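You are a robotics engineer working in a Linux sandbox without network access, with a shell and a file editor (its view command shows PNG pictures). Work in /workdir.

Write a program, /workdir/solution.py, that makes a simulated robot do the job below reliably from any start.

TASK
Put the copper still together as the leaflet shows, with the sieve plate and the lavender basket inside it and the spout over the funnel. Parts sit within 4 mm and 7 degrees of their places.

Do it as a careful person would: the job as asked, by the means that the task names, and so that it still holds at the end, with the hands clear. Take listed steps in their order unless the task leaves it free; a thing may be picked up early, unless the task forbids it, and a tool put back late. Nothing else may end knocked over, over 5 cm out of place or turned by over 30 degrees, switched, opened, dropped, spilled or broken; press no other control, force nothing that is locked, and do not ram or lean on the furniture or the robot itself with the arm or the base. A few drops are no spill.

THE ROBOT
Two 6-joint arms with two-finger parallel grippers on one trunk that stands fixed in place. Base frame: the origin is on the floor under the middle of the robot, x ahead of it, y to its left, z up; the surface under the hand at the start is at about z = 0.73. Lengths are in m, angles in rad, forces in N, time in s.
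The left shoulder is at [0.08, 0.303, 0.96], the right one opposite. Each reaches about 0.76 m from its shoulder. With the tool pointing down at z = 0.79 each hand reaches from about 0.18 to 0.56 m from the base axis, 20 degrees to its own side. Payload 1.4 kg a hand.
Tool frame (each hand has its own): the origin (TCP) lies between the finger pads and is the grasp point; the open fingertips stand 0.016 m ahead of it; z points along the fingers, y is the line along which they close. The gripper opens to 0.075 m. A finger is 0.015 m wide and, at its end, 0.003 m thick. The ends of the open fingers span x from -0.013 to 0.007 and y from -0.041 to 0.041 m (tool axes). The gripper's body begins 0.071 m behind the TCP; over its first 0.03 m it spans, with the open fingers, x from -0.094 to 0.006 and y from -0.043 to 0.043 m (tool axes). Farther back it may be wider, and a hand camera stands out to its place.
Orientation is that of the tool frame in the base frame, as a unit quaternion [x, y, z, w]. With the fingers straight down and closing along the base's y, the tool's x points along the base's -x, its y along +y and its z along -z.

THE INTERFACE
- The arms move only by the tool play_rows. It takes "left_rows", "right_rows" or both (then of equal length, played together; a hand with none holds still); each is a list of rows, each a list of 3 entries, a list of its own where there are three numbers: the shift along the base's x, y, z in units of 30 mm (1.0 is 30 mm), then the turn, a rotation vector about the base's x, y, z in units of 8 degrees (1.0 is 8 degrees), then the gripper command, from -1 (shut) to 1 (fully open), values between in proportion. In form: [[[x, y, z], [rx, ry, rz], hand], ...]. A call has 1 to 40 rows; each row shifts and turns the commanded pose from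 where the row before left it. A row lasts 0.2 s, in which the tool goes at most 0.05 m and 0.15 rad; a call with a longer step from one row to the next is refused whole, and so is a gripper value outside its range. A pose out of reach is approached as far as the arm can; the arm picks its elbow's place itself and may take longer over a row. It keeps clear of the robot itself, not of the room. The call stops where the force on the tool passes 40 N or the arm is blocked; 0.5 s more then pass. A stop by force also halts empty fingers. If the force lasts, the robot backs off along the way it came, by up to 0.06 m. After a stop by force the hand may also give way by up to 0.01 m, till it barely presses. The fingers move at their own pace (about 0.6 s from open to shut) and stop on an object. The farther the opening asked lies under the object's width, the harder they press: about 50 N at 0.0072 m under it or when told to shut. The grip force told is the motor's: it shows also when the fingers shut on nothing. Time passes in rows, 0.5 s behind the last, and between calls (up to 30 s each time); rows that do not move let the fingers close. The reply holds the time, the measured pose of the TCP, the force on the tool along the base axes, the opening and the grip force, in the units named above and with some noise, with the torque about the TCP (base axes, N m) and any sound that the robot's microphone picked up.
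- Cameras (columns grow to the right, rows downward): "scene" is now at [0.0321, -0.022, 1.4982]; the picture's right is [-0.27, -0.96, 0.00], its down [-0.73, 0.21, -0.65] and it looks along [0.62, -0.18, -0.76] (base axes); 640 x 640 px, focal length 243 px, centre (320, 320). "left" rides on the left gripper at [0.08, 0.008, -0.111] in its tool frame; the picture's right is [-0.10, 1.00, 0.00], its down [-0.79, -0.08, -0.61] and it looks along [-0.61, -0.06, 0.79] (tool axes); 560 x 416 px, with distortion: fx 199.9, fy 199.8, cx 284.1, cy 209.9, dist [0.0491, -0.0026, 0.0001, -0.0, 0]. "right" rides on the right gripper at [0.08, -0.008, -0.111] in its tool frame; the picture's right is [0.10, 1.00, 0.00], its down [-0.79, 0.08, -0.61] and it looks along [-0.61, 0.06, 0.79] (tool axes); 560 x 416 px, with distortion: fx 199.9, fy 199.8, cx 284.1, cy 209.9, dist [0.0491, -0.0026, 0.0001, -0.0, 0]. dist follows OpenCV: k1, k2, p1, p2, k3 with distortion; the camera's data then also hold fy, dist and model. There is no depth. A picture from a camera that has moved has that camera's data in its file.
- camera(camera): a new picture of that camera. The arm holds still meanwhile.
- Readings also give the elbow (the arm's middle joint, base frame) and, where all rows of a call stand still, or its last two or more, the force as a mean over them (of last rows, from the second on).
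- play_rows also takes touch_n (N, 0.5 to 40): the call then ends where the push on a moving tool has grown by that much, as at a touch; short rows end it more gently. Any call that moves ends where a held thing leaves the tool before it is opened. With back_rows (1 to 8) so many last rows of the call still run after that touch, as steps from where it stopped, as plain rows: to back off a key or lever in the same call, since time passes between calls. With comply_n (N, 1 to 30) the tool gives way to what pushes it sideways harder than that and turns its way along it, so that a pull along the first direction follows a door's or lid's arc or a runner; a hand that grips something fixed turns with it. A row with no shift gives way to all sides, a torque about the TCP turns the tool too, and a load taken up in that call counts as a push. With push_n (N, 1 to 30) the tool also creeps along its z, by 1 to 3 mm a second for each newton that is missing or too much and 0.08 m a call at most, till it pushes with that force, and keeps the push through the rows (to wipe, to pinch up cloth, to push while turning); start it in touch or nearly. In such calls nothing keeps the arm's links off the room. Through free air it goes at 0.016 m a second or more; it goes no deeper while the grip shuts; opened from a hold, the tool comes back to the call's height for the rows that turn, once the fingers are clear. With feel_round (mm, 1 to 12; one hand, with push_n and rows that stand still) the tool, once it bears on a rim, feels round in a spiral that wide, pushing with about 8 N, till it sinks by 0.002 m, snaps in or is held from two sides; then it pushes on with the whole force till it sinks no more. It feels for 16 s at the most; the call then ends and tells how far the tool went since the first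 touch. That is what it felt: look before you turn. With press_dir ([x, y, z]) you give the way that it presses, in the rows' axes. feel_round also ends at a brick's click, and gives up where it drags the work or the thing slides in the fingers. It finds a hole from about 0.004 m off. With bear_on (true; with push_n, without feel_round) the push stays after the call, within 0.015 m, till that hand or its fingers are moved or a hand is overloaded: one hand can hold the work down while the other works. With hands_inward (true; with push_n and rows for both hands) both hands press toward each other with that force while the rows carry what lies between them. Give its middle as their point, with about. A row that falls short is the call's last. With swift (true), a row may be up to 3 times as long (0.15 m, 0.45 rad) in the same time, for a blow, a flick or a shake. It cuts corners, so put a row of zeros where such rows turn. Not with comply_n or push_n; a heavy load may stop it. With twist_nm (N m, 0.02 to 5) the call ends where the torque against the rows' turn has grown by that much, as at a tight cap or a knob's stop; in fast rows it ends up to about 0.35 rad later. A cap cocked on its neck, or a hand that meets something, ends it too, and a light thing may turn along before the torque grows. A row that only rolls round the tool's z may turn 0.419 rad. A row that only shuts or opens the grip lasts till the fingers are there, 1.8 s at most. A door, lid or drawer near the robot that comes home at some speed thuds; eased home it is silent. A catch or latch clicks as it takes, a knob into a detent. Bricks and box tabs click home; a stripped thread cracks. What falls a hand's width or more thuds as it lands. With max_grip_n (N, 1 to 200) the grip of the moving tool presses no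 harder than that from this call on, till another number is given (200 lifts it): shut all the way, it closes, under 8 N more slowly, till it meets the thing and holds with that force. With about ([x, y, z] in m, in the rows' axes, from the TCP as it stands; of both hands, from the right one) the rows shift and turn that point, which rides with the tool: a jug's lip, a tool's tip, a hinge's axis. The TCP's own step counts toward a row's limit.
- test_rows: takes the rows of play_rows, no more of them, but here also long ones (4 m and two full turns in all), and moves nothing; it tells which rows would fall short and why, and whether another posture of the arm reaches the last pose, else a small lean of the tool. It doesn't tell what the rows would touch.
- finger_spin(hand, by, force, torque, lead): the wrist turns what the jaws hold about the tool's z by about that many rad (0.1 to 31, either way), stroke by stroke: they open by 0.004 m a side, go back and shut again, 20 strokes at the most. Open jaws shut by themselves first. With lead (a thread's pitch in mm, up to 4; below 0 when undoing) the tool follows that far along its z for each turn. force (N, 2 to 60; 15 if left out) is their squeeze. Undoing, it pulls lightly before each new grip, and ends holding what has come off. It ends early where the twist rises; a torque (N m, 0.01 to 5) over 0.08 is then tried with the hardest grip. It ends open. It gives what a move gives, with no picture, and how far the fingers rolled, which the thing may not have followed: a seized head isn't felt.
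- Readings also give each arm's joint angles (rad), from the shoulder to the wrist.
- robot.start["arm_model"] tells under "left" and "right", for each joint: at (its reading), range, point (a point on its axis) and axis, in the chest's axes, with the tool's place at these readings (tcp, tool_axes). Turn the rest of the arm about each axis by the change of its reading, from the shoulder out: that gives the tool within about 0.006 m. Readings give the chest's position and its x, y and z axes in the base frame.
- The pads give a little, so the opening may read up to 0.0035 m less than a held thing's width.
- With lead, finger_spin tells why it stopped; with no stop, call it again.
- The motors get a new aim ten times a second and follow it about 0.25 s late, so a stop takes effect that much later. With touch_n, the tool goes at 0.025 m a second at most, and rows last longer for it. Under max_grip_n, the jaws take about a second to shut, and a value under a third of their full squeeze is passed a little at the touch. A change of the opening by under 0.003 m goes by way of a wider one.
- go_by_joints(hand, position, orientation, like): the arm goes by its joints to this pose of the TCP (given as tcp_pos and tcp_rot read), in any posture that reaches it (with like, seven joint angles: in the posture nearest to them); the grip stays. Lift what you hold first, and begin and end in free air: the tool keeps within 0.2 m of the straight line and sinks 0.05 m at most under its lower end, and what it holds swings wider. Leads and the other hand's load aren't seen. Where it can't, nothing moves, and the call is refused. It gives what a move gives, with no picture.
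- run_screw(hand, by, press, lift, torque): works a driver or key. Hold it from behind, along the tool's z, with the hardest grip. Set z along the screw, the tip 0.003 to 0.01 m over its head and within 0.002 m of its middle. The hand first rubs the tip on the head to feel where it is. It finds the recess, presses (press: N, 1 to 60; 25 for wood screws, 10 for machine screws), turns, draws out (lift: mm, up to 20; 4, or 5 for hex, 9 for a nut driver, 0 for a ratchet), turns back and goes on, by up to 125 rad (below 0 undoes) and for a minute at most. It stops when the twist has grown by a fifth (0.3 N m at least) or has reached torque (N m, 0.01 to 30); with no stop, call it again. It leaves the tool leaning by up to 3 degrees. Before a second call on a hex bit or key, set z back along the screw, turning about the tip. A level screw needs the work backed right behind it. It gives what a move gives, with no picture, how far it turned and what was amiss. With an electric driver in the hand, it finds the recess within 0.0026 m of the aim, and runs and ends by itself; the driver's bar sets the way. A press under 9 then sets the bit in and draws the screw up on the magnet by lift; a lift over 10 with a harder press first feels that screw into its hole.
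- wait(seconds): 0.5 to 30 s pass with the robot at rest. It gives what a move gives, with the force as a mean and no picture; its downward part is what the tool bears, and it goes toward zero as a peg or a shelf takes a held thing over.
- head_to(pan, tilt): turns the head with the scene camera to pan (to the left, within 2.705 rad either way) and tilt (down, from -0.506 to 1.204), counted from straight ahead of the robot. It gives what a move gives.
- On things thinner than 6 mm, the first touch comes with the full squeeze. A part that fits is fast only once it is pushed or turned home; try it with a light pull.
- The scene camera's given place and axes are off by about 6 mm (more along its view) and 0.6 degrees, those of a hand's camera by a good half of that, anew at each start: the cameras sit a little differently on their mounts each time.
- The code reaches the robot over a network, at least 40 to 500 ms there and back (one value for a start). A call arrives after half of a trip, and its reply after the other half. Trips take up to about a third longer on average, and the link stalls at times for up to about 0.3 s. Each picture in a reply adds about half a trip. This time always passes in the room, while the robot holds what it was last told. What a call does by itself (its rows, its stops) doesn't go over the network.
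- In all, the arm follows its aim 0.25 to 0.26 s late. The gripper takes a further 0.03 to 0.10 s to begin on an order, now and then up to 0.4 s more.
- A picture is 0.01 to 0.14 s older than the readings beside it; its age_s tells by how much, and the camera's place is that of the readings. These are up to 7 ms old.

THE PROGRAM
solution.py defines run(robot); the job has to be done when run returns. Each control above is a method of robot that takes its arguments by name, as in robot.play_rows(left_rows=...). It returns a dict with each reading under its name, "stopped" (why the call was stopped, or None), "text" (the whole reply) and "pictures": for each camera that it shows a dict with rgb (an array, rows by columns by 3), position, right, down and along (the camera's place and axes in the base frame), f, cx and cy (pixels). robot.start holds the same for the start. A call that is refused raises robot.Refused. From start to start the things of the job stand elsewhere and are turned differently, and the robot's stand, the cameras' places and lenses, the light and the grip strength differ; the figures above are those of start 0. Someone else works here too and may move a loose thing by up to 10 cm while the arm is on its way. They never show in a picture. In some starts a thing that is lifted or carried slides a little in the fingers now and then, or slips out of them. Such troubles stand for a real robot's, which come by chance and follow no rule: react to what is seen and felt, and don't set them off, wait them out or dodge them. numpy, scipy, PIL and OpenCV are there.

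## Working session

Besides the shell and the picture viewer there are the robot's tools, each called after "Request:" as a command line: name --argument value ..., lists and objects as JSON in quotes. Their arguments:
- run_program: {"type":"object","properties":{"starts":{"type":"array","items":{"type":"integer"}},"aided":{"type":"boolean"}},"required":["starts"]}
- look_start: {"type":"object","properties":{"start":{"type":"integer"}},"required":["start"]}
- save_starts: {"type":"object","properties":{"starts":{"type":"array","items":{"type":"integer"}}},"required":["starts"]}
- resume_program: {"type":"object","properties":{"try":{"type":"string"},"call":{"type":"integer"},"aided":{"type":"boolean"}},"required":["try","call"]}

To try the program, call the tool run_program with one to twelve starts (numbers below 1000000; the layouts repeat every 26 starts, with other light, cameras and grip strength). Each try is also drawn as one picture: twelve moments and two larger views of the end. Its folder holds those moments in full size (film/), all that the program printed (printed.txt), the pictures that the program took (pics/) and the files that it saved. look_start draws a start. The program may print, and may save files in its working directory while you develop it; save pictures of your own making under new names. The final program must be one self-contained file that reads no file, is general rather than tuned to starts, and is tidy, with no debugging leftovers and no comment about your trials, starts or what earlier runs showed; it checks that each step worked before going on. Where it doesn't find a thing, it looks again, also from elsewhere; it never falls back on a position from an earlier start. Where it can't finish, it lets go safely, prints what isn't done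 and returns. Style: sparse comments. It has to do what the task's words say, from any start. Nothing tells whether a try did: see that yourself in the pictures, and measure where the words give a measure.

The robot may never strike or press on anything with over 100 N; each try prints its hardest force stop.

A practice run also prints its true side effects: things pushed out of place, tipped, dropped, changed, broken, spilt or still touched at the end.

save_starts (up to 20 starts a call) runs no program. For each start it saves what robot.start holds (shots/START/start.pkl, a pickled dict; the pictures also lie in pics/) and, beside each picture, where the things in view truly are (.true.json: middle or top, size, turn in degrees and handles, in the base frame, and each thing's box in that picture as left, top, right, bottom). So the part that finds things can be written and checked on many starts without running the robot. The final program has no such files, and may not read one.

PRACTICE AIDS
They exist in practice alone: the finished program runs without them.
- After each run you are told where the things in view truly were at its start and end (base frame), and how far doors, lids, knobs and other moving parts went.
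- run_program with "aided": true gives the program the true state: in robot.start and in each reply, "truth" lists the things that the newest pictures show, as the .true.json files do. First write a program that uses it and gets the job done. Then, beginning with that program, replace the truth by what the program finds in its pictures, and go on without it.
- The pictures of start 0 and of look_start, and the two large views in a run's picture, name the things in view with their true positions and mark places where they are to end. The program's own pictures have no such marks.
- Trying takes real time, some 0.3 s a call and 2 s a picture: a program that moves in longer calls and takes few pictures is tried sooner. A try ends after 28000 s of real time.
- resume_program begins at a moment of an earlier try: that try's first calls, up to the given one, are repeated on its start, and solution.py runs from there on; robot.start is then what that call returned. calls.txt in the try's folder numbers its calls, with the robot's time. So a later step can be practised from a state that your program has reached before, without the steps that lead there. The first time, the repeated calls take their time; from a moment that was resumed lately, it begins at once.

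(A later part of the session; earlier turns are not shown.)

View /workdir/pics/a.png

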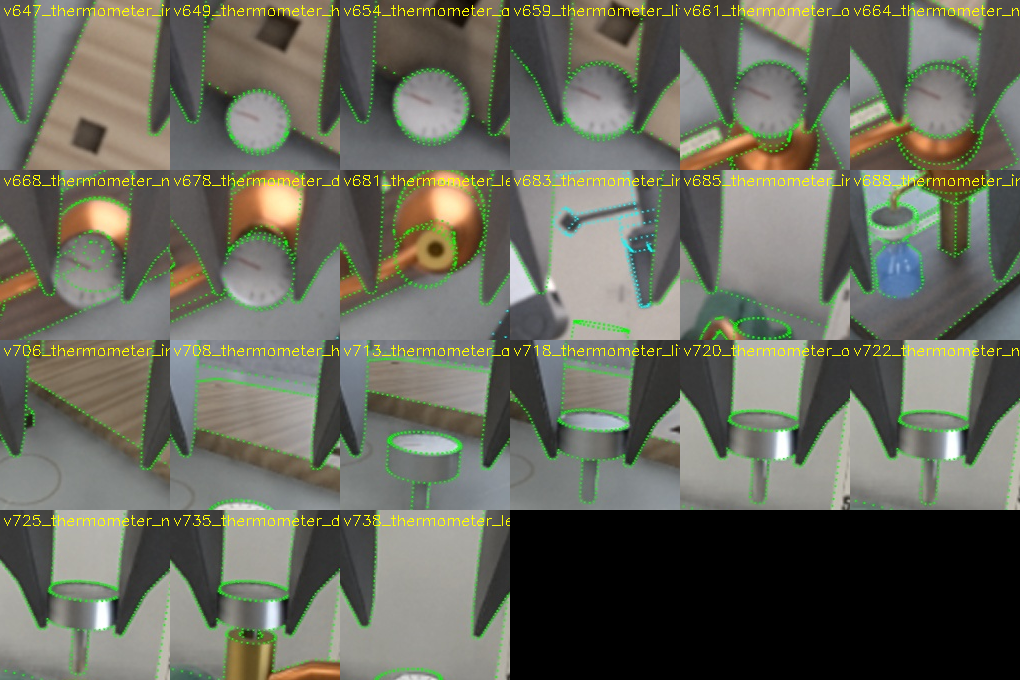

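```bash
cd /workdir; ls; wc -l src/*.py; ls dev runs | head -120
```

```text
dev
lay.py
pics
runs
shots
solution.py
src
start0
   337 src/a_geom.py
    78 src/b_arm.py
   105 src/c_shapes.py
   172 src/d_view.py
   242 src/e_belief.py
    71 src/f_rig.py
   147 src/g_find.py
   315 src/h_world.py
   283 src/i_plan.py
   483 src/j_task.py
  2233 total
dev:
__pycache__
arm3.py
cal1.py
calib0.py
cls.py
colours.pkl
colours.py
core.py
crops.py
data.py
dg.py
errfit.py
errfit2.py
errfit3.py
ex.py
fit1.pkl
fitfinger.py
fitshape.py
gr.py
info1.pkl
kin0.py
lag.py
m.py
mont.py
mont2.py
ov.py
ov2.py
replay.py
room.py
room2.py
room3.py
room4.py
sfm.py
shapes0.py
show.py
spy.py
src_v1
src_v2
stub.py
t_b2.py
t_big.py
t_g.py
t_mount.py
t_plan.py
t_plan2.py
t_plan3.py
t_press.py
t_seed.py
t_small.py
t_small0.py
t_zoom.py
truths.pkl
x_fine.py
x_fric.py

runs:
002_start1
004_start0
005_start0
006_start0
006_start13
006_start15
007_start0
007_start13
007_start14
007_start15
007_start16
007_start17
007_start19
008_start0
009_start0
010_start0
011_start23
011_start3
011_start8
012_start0
012_start1
012_start10
012_start11
012_start12
012_start13
012_start2
012_start4
012_start5
012_start6
012_start7
012_start9
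013_start14
013_start15
013_start16
013_start17
013_start18
013_start19
013_start20
013_start21
013_start22
013_start24
013_start25
014_start2
014_start4
015_start0
016_start0
016_start2
016_start4
016_start5
016_start6
016_start7
017_start1
018_start5
018_start7
019_start0
019_start1
019_start12
019_start13
019_start14
019_start3
019_start8
019_start9
```

```bash
cd /workdir; cat src/a_geom.py src/b_arm.py src/c_shapes.py
```

```text
"""Assembles the copper still: model-based vision, self-calibration, regrasp planning and guarded insertion."""
import collections
import functools
import itertools

import cv2
import numpy as np
from scipy.sparse.csgraph import dijkstra
from scipy.spatial import ConvexHull

cv2.setNumThreads(1)
MM, DEG = 1e-3, np.pi / 180
X, Y, Z = np.eye(3)
TABLE = 0.73
norm = np.linalg.norm


# ---------------------------------------------------------------- geometry

def rot(vector):
    return cv2.Rodrigues(np.asarray(vector, float))[0]


def rotvec(R):
    axis = np.array([R[2, 1] - R[1, 2], R[0, 2] - R[2, 0], R[1, 0] - R[0, 1]]) / 2
    sine, cosine = norm(axis), (R[0, 0] + R[1, 1] + R[2, 2] - 1) / 2
    if sine < 1e-6:
        return axis if cosine > 0 else cv2.Rodrigues(np.ascontiguousarray(R[:3, :3]))[0].ravel()
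    return axis * np.arctan2(sine, cosine) / sine


def turns(axis, angles):
    """Rotation matrices about the x, y or z axis (0, 1, 2) for an array of angles."""
    c, s = np.cos(angles), np.sin(angles)
    i, j = (axis + 1) % 3, (axis + 2) % 3
    R = np.zeros(np.shape(angles) + (3, 3))
    R[..., axis, axis], R[..., i, i], R[..., j, j], R[..., i, j], R[..., j, i] = 1, c, c, -s, s
    return R


def frame(p=(0, 0, 0), R=np.eye(3)):
    T = np.zeros(np.broadcast_shapes(np.shape(p)[:-1], np.shape(R)[:-2]) + (4, 4))
    T[..., :3, :3], T[..., :3, 3], T[..., 3, 3] = R, p, 1
    return T


def flat(x, y, z, yaw=0.0):
    return frame((x, y, z), turns(2, yaw))


def inv(T):
    R = np.swapaxes(T[..., :3, :3], -1, -2)
    return frame(-(R @ T[..., :3, 3:])[..., 0], R)


def apply(T, points):
    return points @ np.swapaxes(T[..., :3, :3], -1, -2) + (T[..., None, :3, 3] if T.ndim > 2 else T[:3, 3])


def shifted(T, by):
    return frame(T[..., :3, 3] + by, T[..., :3, :3])


def nudged(T, twist):
    return frame(T[:3, 3] + twist[:3], rot(twist[3:]) @ T[:3, :3])


def difference(A, B):
    return np.r_[A[:3, 3] - B[:3, 3], rotvec(A[:3, :3] @ B[:3, :3].T)]


def unit(v):
    return v / (norm(v, axis=-1, keepdims=True) + 1e-12)


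def cross(a, b):
    return a[..., [1, 2, 0]] * b[..., [2, 0, 1]] - a[..., [2, 0, 1]] * b[..., [1, 2, 0]]


def dot(a, b):
    return np.einsum('...i,...i->...', a, b)


def skew(v):
    return np.array([[0, -v[2], v[1]], [v[2], 0, -v[0]], [-v[1], v[0], 0]])


def lever(p):
    """Turns a twist about the point p into a twist about the origin."""
    A = np.eye(6)
    A[:3, 3:] = skew(p)
    return A


def aligning(a, b):
    """The smallest rotation that takes the direction a to b."""
    axis = cross(a, b)
    if norm(axis) < 1e-9:
        return np.eye(3) if a @ b > 0 else rot(np.pi * unit(cross(a, a[[1, 2, 0]] + 0.1 * X)))
    return rot(unit(axis) * np.arctan2(norm(axis), a @ b))


def tilt_of(T):
    return np.arccos(np.clip(T[..., 2, 2], -1, 1))


def yaw_of(T):
    return np.arctan2(T[..., 1, 0] - T[..., 0, 1], T[..., 0, 0] + T[..., 1, 1])


def wrap(angle, period=2 * np.pi):
    return (angle + period / 2) % period - period / 2


def spread(lengths, step):
    """Evenly spaced samples on several curves: the curve of each sample and its fraction along it."""
    counts = np.ceil(np.asarray(lengths) / step).astype(int)
    which = np.repeat(np.arange(len(counts)), counts)
    return which, (np.arange(len(which)) - (np.cumsum(counts) - counts)[which] + 0.5) / counts[which]


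def segment_distance(points, a, b):
    """Distances from points (..., n, 3) to segments (..., m, 3), as (..., n, m)."""
    d, p = (b - a)[..., None, :, :], points[..., None, :] - a[..., None, :, :]
    t = np.clip(dot(p, d) / (dot(d, d) + 1e-12), 0, 1)
    return norm(p - t[..., None] * d, axis=-1)


ANY, COPPER, BRASS, BLUE, PURPLE, BLACK, WHITE, STEEL, PINE, WALNUT, GREY, GREEN = range(12)


def edge_rows(point, tangent, side, lift, near, far, tag):
    """Edge samples: place, direction, the side facing away from colour `near`, a way off the surface, colours."""
    rows = np.empty((len(point), 15))
    rows[:, :3], rows[:, 3:6], rows[:, 6:9], rows[:, 9:12] = point, tangent, side, lift
    rows[:, 12], rows[:, 13], rows[:, 14] = near, far, tag
    return rows


class Lathe:
    """A solid of revolution. Profile in mm, from the bottom outwards and up; a third entry changes the colour."""

    def __init__(self, profile, at=(0, 0, 0), vague=()):
        self.at, self.vague = np.array(at) * MM, list(vague)
        self.rz = np.array([p[:2] for p in profile], float) * MM
        self.colour = np.array(list(itertools.accumulate(profile[:-1], lambda c, p: p[2] if p[2:] else c, initial=0))[1:])
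        self.length = norm(np.diff(self.rz, axis=0), axis=1)
        self.along = np.diff(self.rz, axis=0) / self.length[:, None]
        self.normal = self.along[:, ::-1] * (1, -1)
        self.offset = dot(self.normal, self.rz[:-1])

    @staticmethod
    def swept(rz, phi):
        return np.stack([rz[:, 0] * np.cos(phi), rz[:, 0] * np.sin(phi), rz[:, 1]], 1)

    def edges(self, eye, step):
        eye = eye - self.at
        rho, phi0 = np.hypot(*eye[:2]) + 1e-9, np.arctan2(eye[1], eye[0])
        cosine = (self.offset - self.normal[:, 1] * eye[2]) / (self.normal[:, 0] * rho + 1e-12)
        k, t = spread(self.length * (abs(cosine) < 1) * (self.length > 0.4 * step), step)
        phi = phi0 + np.r_[np.arccos(cosine[k]), -np.arccos(cosine[k])]
        k, t = np.tile(k, 2), np.tile(t, 2)
        out = self.swept(self.normal[k], phi)
        flanks = edge_rows(self.swept(self.rz[k] + self.along[k] * (t * self.length[k])[:, None], phi) + self.at,
                           self.swept(self.along[k], phi), out, out, self.colour[k], ANY, k + t)
        radii = self.rz[1:-1, 0].copy()
        radii[[v - 1 for v in self.vague]] = 0
        k, t = spread(2 * np.pi * radii, step)
        phi = phi0 + 2 * np.pi * t
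        point = self.swept(self.rz[k + 1], phi)
        n0, n1 = self.swept(self.normal[k], phi), self.swept(self.normal[k + 1], phi)
        front0, front1 = dot(n0, eye - point) > 0, dot(n1, eye - point) > 0
        c0, c1 = self.colour[k], self.colour[k + 1]
        both = front0 & front1
        keep = (both & ((dot(n0, n1) < 0.6) | (c0 != c1))) | (
            (front0 != front1) & (dot(self.normal[k], self.along[k + 1]) < 0))
        side = np.where(both[:, None], self.swept(self.along[k] + self.along[k + 1], phi), n0 + n1)
        rims = edge_rows(point + self.at, np.stack([-np.sin(phi), np.cos(phi), 0 * phi], 1), side, unit(n0 + n1),
                         np.where(front0, c0, c1), np.where(both, c1, ANY), k + 1)
        return np.vstack([flanks, rims[keep]])

    def hides(self, eye, points):
        o, d = eye - self.at, points - eye
        nr, nz = self.normal.T
        c, dz = self.offset - nz * o[2], nz * d[:, 2:]
        dd, od, oo = dot(d[:, :2], d[:, :2])[:, None], (d[:, :2] @ o[:2])[:, None], o[:2] @ o[:2]
        a, b = nr ** 2 * dd - dz ** 2 + 1e-18, nr ** 2 * od + dz * c
        disc = c * c * dd + 2 * c * dz * od + dz * dz * oo - nr ** 2 * (oo * dd - od * od)
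        root = abs(nr) * np.sqrt(np.maximum(disc, 0))
        t = np.array([-b - root, -b + root]) / a
        r = np.sqrt(np.maximum(oo + t * (2 * od + t * dd), 0)) - self.rz[:-1, 0]
        z = o[2] + t * d[:, 2:] - self.rz[:-1, 1]
        s = r * self.along[:, 0] + z * self.along[:, 1]
        return ((t > 0) & (t < 1) & (s >= 0) & (s <= self.length) & (abs(r * nr + z * nz) < 1e-6)).any((0, 2))

    def cloud(self, step):
        k, t = spread(self.length, step)
        rz = np.vstack([self.rz[k] + self.along[k] * (t * self.length[k])[:, None], self.rz[1:-1]])
        k, t = spread(2 * np.pi * rz[:, 0], step)
        return self.swept(rz[k], 2 * np.pi * t) + self.at


class Hull:
    """A convex solid from its corners in mm."""

    def __init__(self, corners, colour, crease=0.6):
        self.corners, self.colour, self.crease = np.array(corners, float) * MM, colour, crease
        hull = ConvexHull(self.corners)
        self.triangles, planes = hull.simplices, hull.equations
        self.planes = planes[np.unique(planes.round(6), axis=0, return_index=True)[1]]
        pairs = [(f, g) for f, near in enumerate(hull.neighbors) for g in near
                 if f < g and planes[f, :3] @ planes[g, :3] < 0.99999]
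        self.ends = np.array([np.intersect1d(*hull.simplices[[f, g]]) for f, g in pairs])
        self.faces = planes[np.array(pairs), :3]

    def edges(self, eye, step):
        a, b = self.corners[self.ends.T]
        front = dot(self.faces, (eye - a)[:, None]) > 0
        both = front.all(1)
        keep = np.where(both, dot(self.faces[:, 0], self.faces[:, 1]) < self.crease, front.any(1))
        k, t = spread(norm(b - a, axis=1) * keep, step)
        out = unit(self.faces.sum(1))[k]
        side = np.where(both[k, None], (self.faces[:, 1] - self.faces[:, 0])[k], out)
        return edge_rows(a[k] + (b - a)[k] * t[:, None], unit(b - a)[k], side, out, self.colour,
                         np.where(both[k], self.colour, ANY), k + t)

    def hides(self, eye, points):
        rate = (points - eye) @ self.planes[:, :3].T
        t = -(self.planes[:, :3] @ eye + self.planes[:, 3]) / (rate + 1e-15)
        return np.where(rate < 0, t, 0).max(1, initial=0) < np.where(rate >= 0, t, 1).min(1, initial=1)

    def distance(self, points):
        return (points @ self.planes[:, :3].T + self.planes[:, 3]).max(-1)

    def cloud(self, step):
        points = []
        for a, b, c in self.corners[self.triangles]:
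            a, b, c = max([(a, b, c), (b, c, a), (c, a, b)], key=lambda t: -norm(t[1] - t[2]))
            for s in np.linspace(0, 1, int(max(norm(b - a), norm(c - a)) / step) + 2):
                points.append(np.linspace(a + s * (b - a), a + s * (c - a), int(s * norm(b - c) / step) + 2))
        return np.vstack(points)


def box(x, y, z, colour):
    return Hull(list(itertools.product(x, y, z)), colour)


class Tube:
    """A round tube along a path in mm."""

    def __init__(self, path, radius, colour):
        self.path, self.radius, self.colour = np.array(path, float) * MM, radius * MM, colour

    def samples(self, step):
        d = np.diff(self.path, axis=0)
        k, t = spread(norm(d, axis=1), step)
        return self.path[k] + d[k] * t[:, None], unit(d)[k], k + t

    def edges(self, eye, step):
        centre, tangent, tag = self.samples(step)
        out = unit(cross(tangent, eye - centre))
        return np.vstack([edge_rows(centre + s * self.radius * out, tangent, s * out, s * out, self.colour, ANY, tag)
                          for s in (1, -1)])

    def hides(self, eye, points):
        centres = self.samples(0.7 * self.radius)[0]
        return segment_distance(centres, np.broadcast_to(eye, points.shape), points).min(0) < self.radius

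    def cloud(self, step):
        centre, tangent, _ = self.samples(step)
        u = unit(cross(tangent, Y + 0.01 * X))
        v = cross(tangent, u)
        return np.vstack([centre + self.radius * (np.cos(a) * u + np.sin(a) * v) for a in np.arange(8) * np.pi / 4])


class Mark:
    """A closed outline on a level face, anticlockwise in mm: the rim of a hole or a label."""

    def __init__(self, outline, z, inside, outside):
        self.path = np.array([(*p, z) for p in list(outline) + [outline[0]]], float) * MM
        self.colour, self.outside = inside, outside

    def edges(self, eye, step):
        d = np.diff(self.path, axis=0)
        run = np.r_[0, np.cumsum(norm(d, axis=1))]
        place = np.interp(spread(run[-1:], step)[1] * run[-1], run, np.arange(len(run)))
        k = place.astype(int)
        return edge_rows(self.path[k] + d[k] * (place - k)[:, None], unit(d)[k], cross(unit(d)[k], Z), Z,
                         self.colour, self.outside, place)

    def hides(self, eye, points):
        return np.zeros(len(points), bool)

    def cloud(self, step):
        return self.path


def circle(x, y, r):
    return [(x + r * np.cos(a), y + r * np.sin(a)) for a in np.arange(48) * np.pi / 24]


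def rectangle(x, y, a, b):
    return [(x - a, y - b), (x + a, y - b), (x + a, y + b), (x - a, y + b)]


def thinned(points, step):
    return points[np.unique(np.floor(points / step).astype(int), axis=0, return_index=True)[1]]


class Shape:
    def __init__(self, *pieces, step=3 * MM):
        self.pieces, clouds = pieces, [p.cloud(step) for p in pieces]
        self.cloud = thinned(np.vstack(clouds), 0.8 * step)
        self.centre = (self.cloud.min(0) + self.cloud.max(0)) / 2
        self.radius = norm(self.cloud - self.centre, axis=1).max() + step / 2
        self.girth = np.median(np.ptp(self.cloud, axis=0))
        hulls = [ConvexHull(np.vstack([c, c - 0.1 * MM * Z]) if isinstance(p, Mark) else c) for p, c in zip(pieces, clouds)]
        self.hulls, self.planes = [h.points[h.vertices] for h in hulls], [h.equations for h in hulls]
        self.colours = {int(c) for p in pieces for c in np.ravel(p.colour)}

    def distance(self, points):
        """Roughly how far points lie outside the convex pieces."""
        return np.min([(points @ planes[:, :3].T + planes[:, 3]).max(-1) for planes in self.planes], 0)

    def hides(self, eye, points):
        hidden = np.zeros(len(points), bool)
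        near = np.flatnonzero(segment_distance(self.centre[None], np.broadcast_to(eye, points.shape), points)[0]
                              < self.radius)
        if len(near):
            hidden[near] = np.any([p.hides(eye, points[near]) for p in self.pieces], 0)
        return hidden

    def edges(self, eye, step):
        parts = [p.edges(eye, step) for p in self.pieces]
        rows = np.vstack(parts)
        rows[:, 14] += 100 * np.repeat(np.arange(len(parts)), [len(p) for p in parts])
        return rows[~self.hides(eye, rows[:, :3] + 0.25 * MM * rows[:, 9:12])]


# ---------------------------------------------------------------- the arms

HANDS = {'left': 1, 'right': -1}
DOWN = np.diag([-1.0, 1.0, -1.0])
UPPER_ARM, FOREARM, WRIST, TOOL = 0.264, np.array([0.245, 0, 0.06]), 0.074, np.array([0.044, 0, 0.1663])
LOWEST = np.array([-2.5, -1.53, 0.035, -1.535, -1.535, -2.059])
HIGHEST = np.array([2.5, 2.05, 3.05, 1.535, 1.535, 2.059])
OPEN = 0.075


def other(hand):
    return 'left' if hand == 'right' else 'right'


def root(hand):
    return np.array([0.06, 0.3 * HANDS[hand], 0.96])


def chain(hand, q):
    """For joint angles (..., 6): a point on each joint's axis, the axes and the tool's pose."""
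    swing = turns(2, q[..., 0])
    shoulder = root(hand) + 0.02 * swing[..., 0]
    elbow = shoulder + UPPER_ARM * (swing @ turns(1, q[..., 1]))[..., 2]
    pitch = elbow + swing @ turns(1, q[..., 1] + q[..., 2] - np.pi / 2) @ FOREARM
    link = swing @ turns(1, q[..., 1:4].sum(-1) - np.pi)
    wrist = pitch - WRIST * link[..., 2]
    flange = link @ turns(0, q[..., 4])
    R = flange @ turns(2, q[..., 5]) @ DOWN
    points = np.stack([root(hand) + 0 * wrist, shoulder, elbow, pitch, wrist, wrist], -2)
    axes = np.stack([swing[..., 2], swing[..., 1], swing[..., 1], swing[..., 1], link[..., 0], flange[..., 2]], -2)
    return points, axes, frame(wrist + R @ TOOL, R)


def forward(hand, q):
    return chain(hand, q)[2]


def inverse(hand, T):
    """Joint angles for tool poses (..., 4, 4) and how far they are from the nearest limit (below 0: out of reach)."""
    wrist = T[..., :3, 3] - T[..., :3, :3] @ TOOL - root(hand)
    swing = np.arctan2(wrist[..., 1], wrist[..., 0])
    M = turns(2, -swing) @ T[..., :3, :3] @ DOWN
    pitch = np.arctan2(M[..., 0, 2], M[..., 2, 2])
    r = np.hypot(wrist[..., 0], wrist[..., 1]) - 0.02 + WRIST * np.sin(pitch)
    z = wrist[..., 2] + WRIST * np.cos(pitch)
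    fore = norm(FOREARM)
    cosine = (r * r + z * z - UPPER_ARM ** 2 - fore ** 2) / (2 * UPPER_ARM * fore)
    bend = np.arccos(np.clip(cosine, -1, 1))
    shoulder = np.arctan2(r, z) - np.arctan2(fore * np.sin(bend), UPPER_ARM + fore * np.cos(bend))
    elbow = bend + np.arctan2(FOREARM[2], FOREARM[0])
    q = np.stack([swing, shoulder, elbow, pitch + np.pi - shoulder - elbow,
                  -np.arcsin(np.clip(M[..., 1, 2], -1, 1)), np.arctan2(M[..., 1, 0], M[..., 1, 1])], -1)
    return q, np.minimum(np.minimum(q - LOWEST, HIGHEST - q).min(-1), (bend - 0.25) / 2)


def sag(hand, q):
    """Gravity's torque on joints 2 to 6, one column each."""
    points, axes, T = chain(hand, q)
    torque = dot(cross(points[4] + T[:3, :3] @ (0.01, 0, 0.06) - points, -Z), axes)
    for j, mass in enumerate((0.6, 0.5, 0.3)):
        torque[:j + 2] += mass * dot(cross(points[j + 1:j + 3].mean(0) - points, -Z), axes)[:j + 2]
    return np.diag(torque)[:, 1:]


def pointing(azimuth, lean):
    """The tool leaning away from straight down towards an azimuth, its fingers closing level."""
    return turns(2, azimuth) @ turns(1, -np.asarray(lean)) @ DOWN


def camera_mount(side):
    axes = np.array([[-0.0973 * side, 0.9953, 0], [-0.7877, -0.0769 * side, -0.6113], [-0.6084, -0.0597 * side, 0.7914]])
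    u, _, v = np.linalg.svd(axes.T)
    return frame((0.080, 0.008 * side, -0.1113), u @ v)


MOUNT = {hand: camera_mount(side) for hand, side in HANDS.items()}


# ---------------------------------------------------------------- the kit (mm)

class Part:
    """A shape, where it belongs on its parent, how many ways round it fits (0: any) and where fingers can pinch it."""

    def __init__(self, parent, seat, ways, grips, *pieces):
        self.parent, self.seat, self.ways, self.shape = parent, np.array(seat) * MM, ways, Shape(*pieces)
        self.grips = [(np.array(a if np.ndim(a) else (0, 0, a)) * MM, np.array(b if np.ndim(b) else (0, 0, b)) * MM, w * MM)
                      for a, b, w in grips]


# A grip is a stretch of an axis and the width round it. The parts are listed in the leaflet's order.
PARTS = {
    'flask': Part('base', (97, 0, 10), 0, [(2, 27.5, 34), (38, 48, 17)],
                  Lathe([(0, 0, BLUE), (15.8, 0), (17, 1.3), (17, 27.7), (8.5, 38), (8.5, 48), (0, 48)])),
    'pillar': Part('base', (35, 0, 4), 4, [(35, 78, 18)], box((-9, 9), (-9, 9), (0, 78), PINE)),
    'burner': Part('base', (-85, 0, 16), 0, [(1, 17.5, 30)],
                   Lathe([(0, 0, BRASS), (14, 0), (15, 1), (15, 17.5), (12, 20.7), (7, 22), (7, 26), (2.8, 26, WHITE),
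                          (2.8, 31), (0, 31)])),
    'funnel': Part('flask', (0, 0, 36), 0, [(21.6, 30, 34)],
                   Lathe([(2.5, 0, WHITE), (4.3, 0), (4.3, 9.4), (17, 21.6), (17, 30), (15.2, 30), (15.2, 23),
                          (2.5, 10.9), (2.5, 0.01)])),
    'stove': Part('base', (-85, 0, 16), 0, [(26, 48, 58)],
                  Lathe([(26.5, 0, BLACK), (29, 0), (29, 48), (26.5, 48), (26.5, 0.01)])),
    'bucket': Part('pillar', (0, 0, 68), 1, [(32, 69, 56.6)],
                   Lathe([(0, 10, COPPER), (28.3, 10), (28.3, 68.7), (27.5, 70), (26.2, 70), (25.8, 68), (25.8, 12.5),
                          (0, 12.5)], vague=[6]),
                   box((-19, 19), (-19, 19), (0, 10), BRASS),
                   Tube([(28, 0, 20), (59.5, 0, 19), (62, 0, 16.5), (62, 0, 9)], 3, BRASS)),
    'boiler': Part('stove', (0, 0, 42), 0, [(56, 70, 42)],
                   Lathe([(0, 0, COPPER), (23.7, 0), (24.6, 1.9), (29.5, 5.6), (34.3, 13.1), (36.3, 24.1),
                          (36.6, 26.7, BRASS), (37.3, 28), (36.6, 29.3, COPPER), (34.8, 41.4), (27.4, 50.8), (21, 56),
                          (21, 70), (18.6, 70), (18.6, 56), (0, 56)], vague=[13, 14])),
    'coil': Part('bucket', (0, 0, 12.5), 0, [(65, 78, 18), (20, 42, 48)],
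                 Lathe([(0, 0, COPPER), (23.6, 0), (24.9, 1.2), (24.9, 3), (24, 4), (24, 42), (18, 42), (18, 3), (4.3, 3),
                        (4.3, 65), (9, 65), (9, 78), (6.6, 78), (5.2, 75), (5.2, 68), (0, 68)], vague=[4, 5, 6, 7, 8])),
    'sieve': Part('boiler', (0, 0, 53.5), 0, [(16.4, 26, 12)],
                  Lathe([(0, 0, STEEL), (17, 0), (17, 2), (2.4, 2, BRASS), (2.4, 16.4), (6, 16.4), (6, 25.5), (5, 26.5),
                         (0, 26.5)])),
    'column': Part('boiler', (0, 0, 62), 0, [(22, 52, 42)],
                   Lathe([(13, 0, COPPER), (16.8, 0), (16.8, 8), (21, 8), (21, 43.5, BRASS), (21.6, 45), (21.6, 47.3),
                          (21, 48.7, COPPER), (21, 52), (18.6, 52), (18.6, 25), (13, 25), (13, 0.01)], vague=[10, 11])),
    'basket': Part('column', (0, 0, 24), 0, [(28, 37.5, 12), (1, 16, 34.4)],
                   Lathe([(0, 0, ANY), (16, 0), (17.2, 1.1), (17.2, 16), (15.8, 15.8, PURPLE), (2.4, 15.2, ANY),
                          (2.4, 28, BRASS), (6, 28), (6, 37), (5, 38), (0, 38)], vague=[5])),
    'helmet': Part('column', (0, 0, 44), 0, [(46, 56, 18)],
                   Lathe([(0, 0, COPPER), (16.8, 0), (16.8, 8), (21, 8), (25.1, 12), (27.8, 19.7), (26.6, 28.1),
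                          (20.3, 36.1), (11.8, 41.6), (9, 45.7), (9, 56), (6.6, 56), (5.2, 53), (5.2, 46), (0, 46)])),
    'swan': Part('helmet', (60, 0, -9), 1, [((-60, 0, 76), (-60, 0, 91), 18), ((-20, 0, 85), (0, 0, 82.3), 8.8)],
                 Lathe([(0, 56, COPPER), (4, 56), (4, 65, BRASS), (9, 65), (9, 91), (4.2, 91), (4.2, 77.5),
                        (0, 77.5)], at=(-60, 0, 0), vague=[6]),
                 Lathe([(0, 0, COPPER), (4, 0), (4, 9.3, BRASS), (8, 9.3), (8, 16), (0, 16)], at=(60, 0, 0)),
                 Tube([(-52.2, 0, 72.4), (-35.9, 0, 81.8), (-18.5, 0, 84.9), (3.3, 0, 81.6), (22.7, 0, 71.8),
                       (41.1, 0, 55), (53.5, 0, 38.5), (59.3, 0, 25.7), (60, 0, 15)], 4.4, COPPER)),
    'thermometer': Part('swan', (-60, 0, 77.5), 0, [(21, 31, 26)],
                        Lathe([(0, 0, STEEL), (2.9, 0), (2.9, 21), (13, 21), (13, 31), (12.2, 31, WHITE), (0, 31)])),
}
SHAPES = {name: part.shape for name, part in PARTS.items()} | {
    'base': Shape(box((-145, 145), (-60, 60), (0, 16), WALNUT),
                  Lathe([(16.3, 16, BRASS), (25.3, 16), (25.3, 20), (23.7, 22), (16.3, 22), (16.3, 16.01)], at=(-85, 0, 0)),
                  Mark(circle(97, 0, 18), 16, WALNUT, WALNUT), Mark(rectangle(35, 0, 9.6, 9.6), 16, WALNUT, WALNUT),
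                  Mark(rectangle(0, -47, 45, 6.5), 16, WHITE, WALNUT)),
    'boiler board': Shape(box((-100, 100), (-145, 145), (0, 12), PINE)),
    'cooler board': Shape(box((-100, 100), (-145, 145), (0, 16), PINE),
                          Lathe([(0, 16, PINE), (9, 16), (9, 72), (0, 72)], at=(-60, 112, 0))),
    'leaflet': Shape(Hull([(x, y, z) for x in (-210, 210) for y, z in ((-96, 0), (-92, 0), (44, 264), (40, 265))], ANY),
                     step=4 * MM),
    'table': Shape(Hull([(x, y, z) for x, y in rectangle(0, 0, 350, 530) for z in (0, -0.1)], GREY), step=0.05),
}


# ---------------------------------------------------------------- the gripper (mm, tool axes)

def finger(side):
    sections = [(15, -2.6, 6.6, -0.3, 2.6), (-12, -26, 6.9, -0.2, 6.9), (-30.2, -42.3, 7.8, 1.2, 13.3),
                (-48, -65.7, 8, 2.7, 20.5), (-55, -88.5, 8.1, 2.6, 22.6), (-67, -89, 8.5, 3.5, 22)]
    hulls = [Hull([(x, side * y, s[0]) for s in pair for x in s[1:3] for y in s[3:]], BLACK, crease=-2)
             for pair in zip(sections, sections[1:])]
    for hull in hulls:
        z = hull.corners[hull.ends, 2]
        real = (z[:, 0] != z[:, 1]) | (z[:, 0] > 0)
        hull.ends, hull.faces = hull.ends[real], hull.faces[real]
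    return Shape(*hulls)


FINGERS = {side: finger(side) for side in (1, -1)}
PALM = Shape(box((-94, 8), (-60, 60), (-84, -67), BLACK), box((-94, 8), (-46, 46), (-101, -84), BLACK),
             box((-60, -20), (-40, 40), (-70, -60), BLACK),
             Lathe([(0, -200, BLACK), (32, -200), (32, -101), (0, -101)], at=(-44, 0, 0)), step=6 * MM)
CAMERAS = {hand: Shape(Hull(apply(mount, box((-14, 14), (-14, 14), (-27, -1), BLACK).corners) / MM, BLACK),
                       Tube([(-15, 0, -118), apply(mount, -0.015 * Z) / MM], 8, BLACK), step=6 * MM)
           for hand, mount in MOUNT.items()}
LIMB_RADIUS = 0.047
PLATFORM = Shape(box((-170, 168), (-445, 445), (810, 842), BLACK), step=0.05)


def limbs(hand, q):
    """Centres of the spheres that cover an arm from its upper arm to its wrist."""
    points, axes, _ = chain(hand, q)
    shoulder, elbow, pitch, wrist = (points[..., k, :] for k in (1, 2, 3, 4))
    return np.stack([shoulder + t * (elbow - shoulder) for t in (0.6, 0.8)]
                    + [elbow + t * (pitch - elbow) for t in np.linspace(0, 1, 6)]
                    + [wrist, wrist + 0.04 * axes[..., 4, :]], -2)
```

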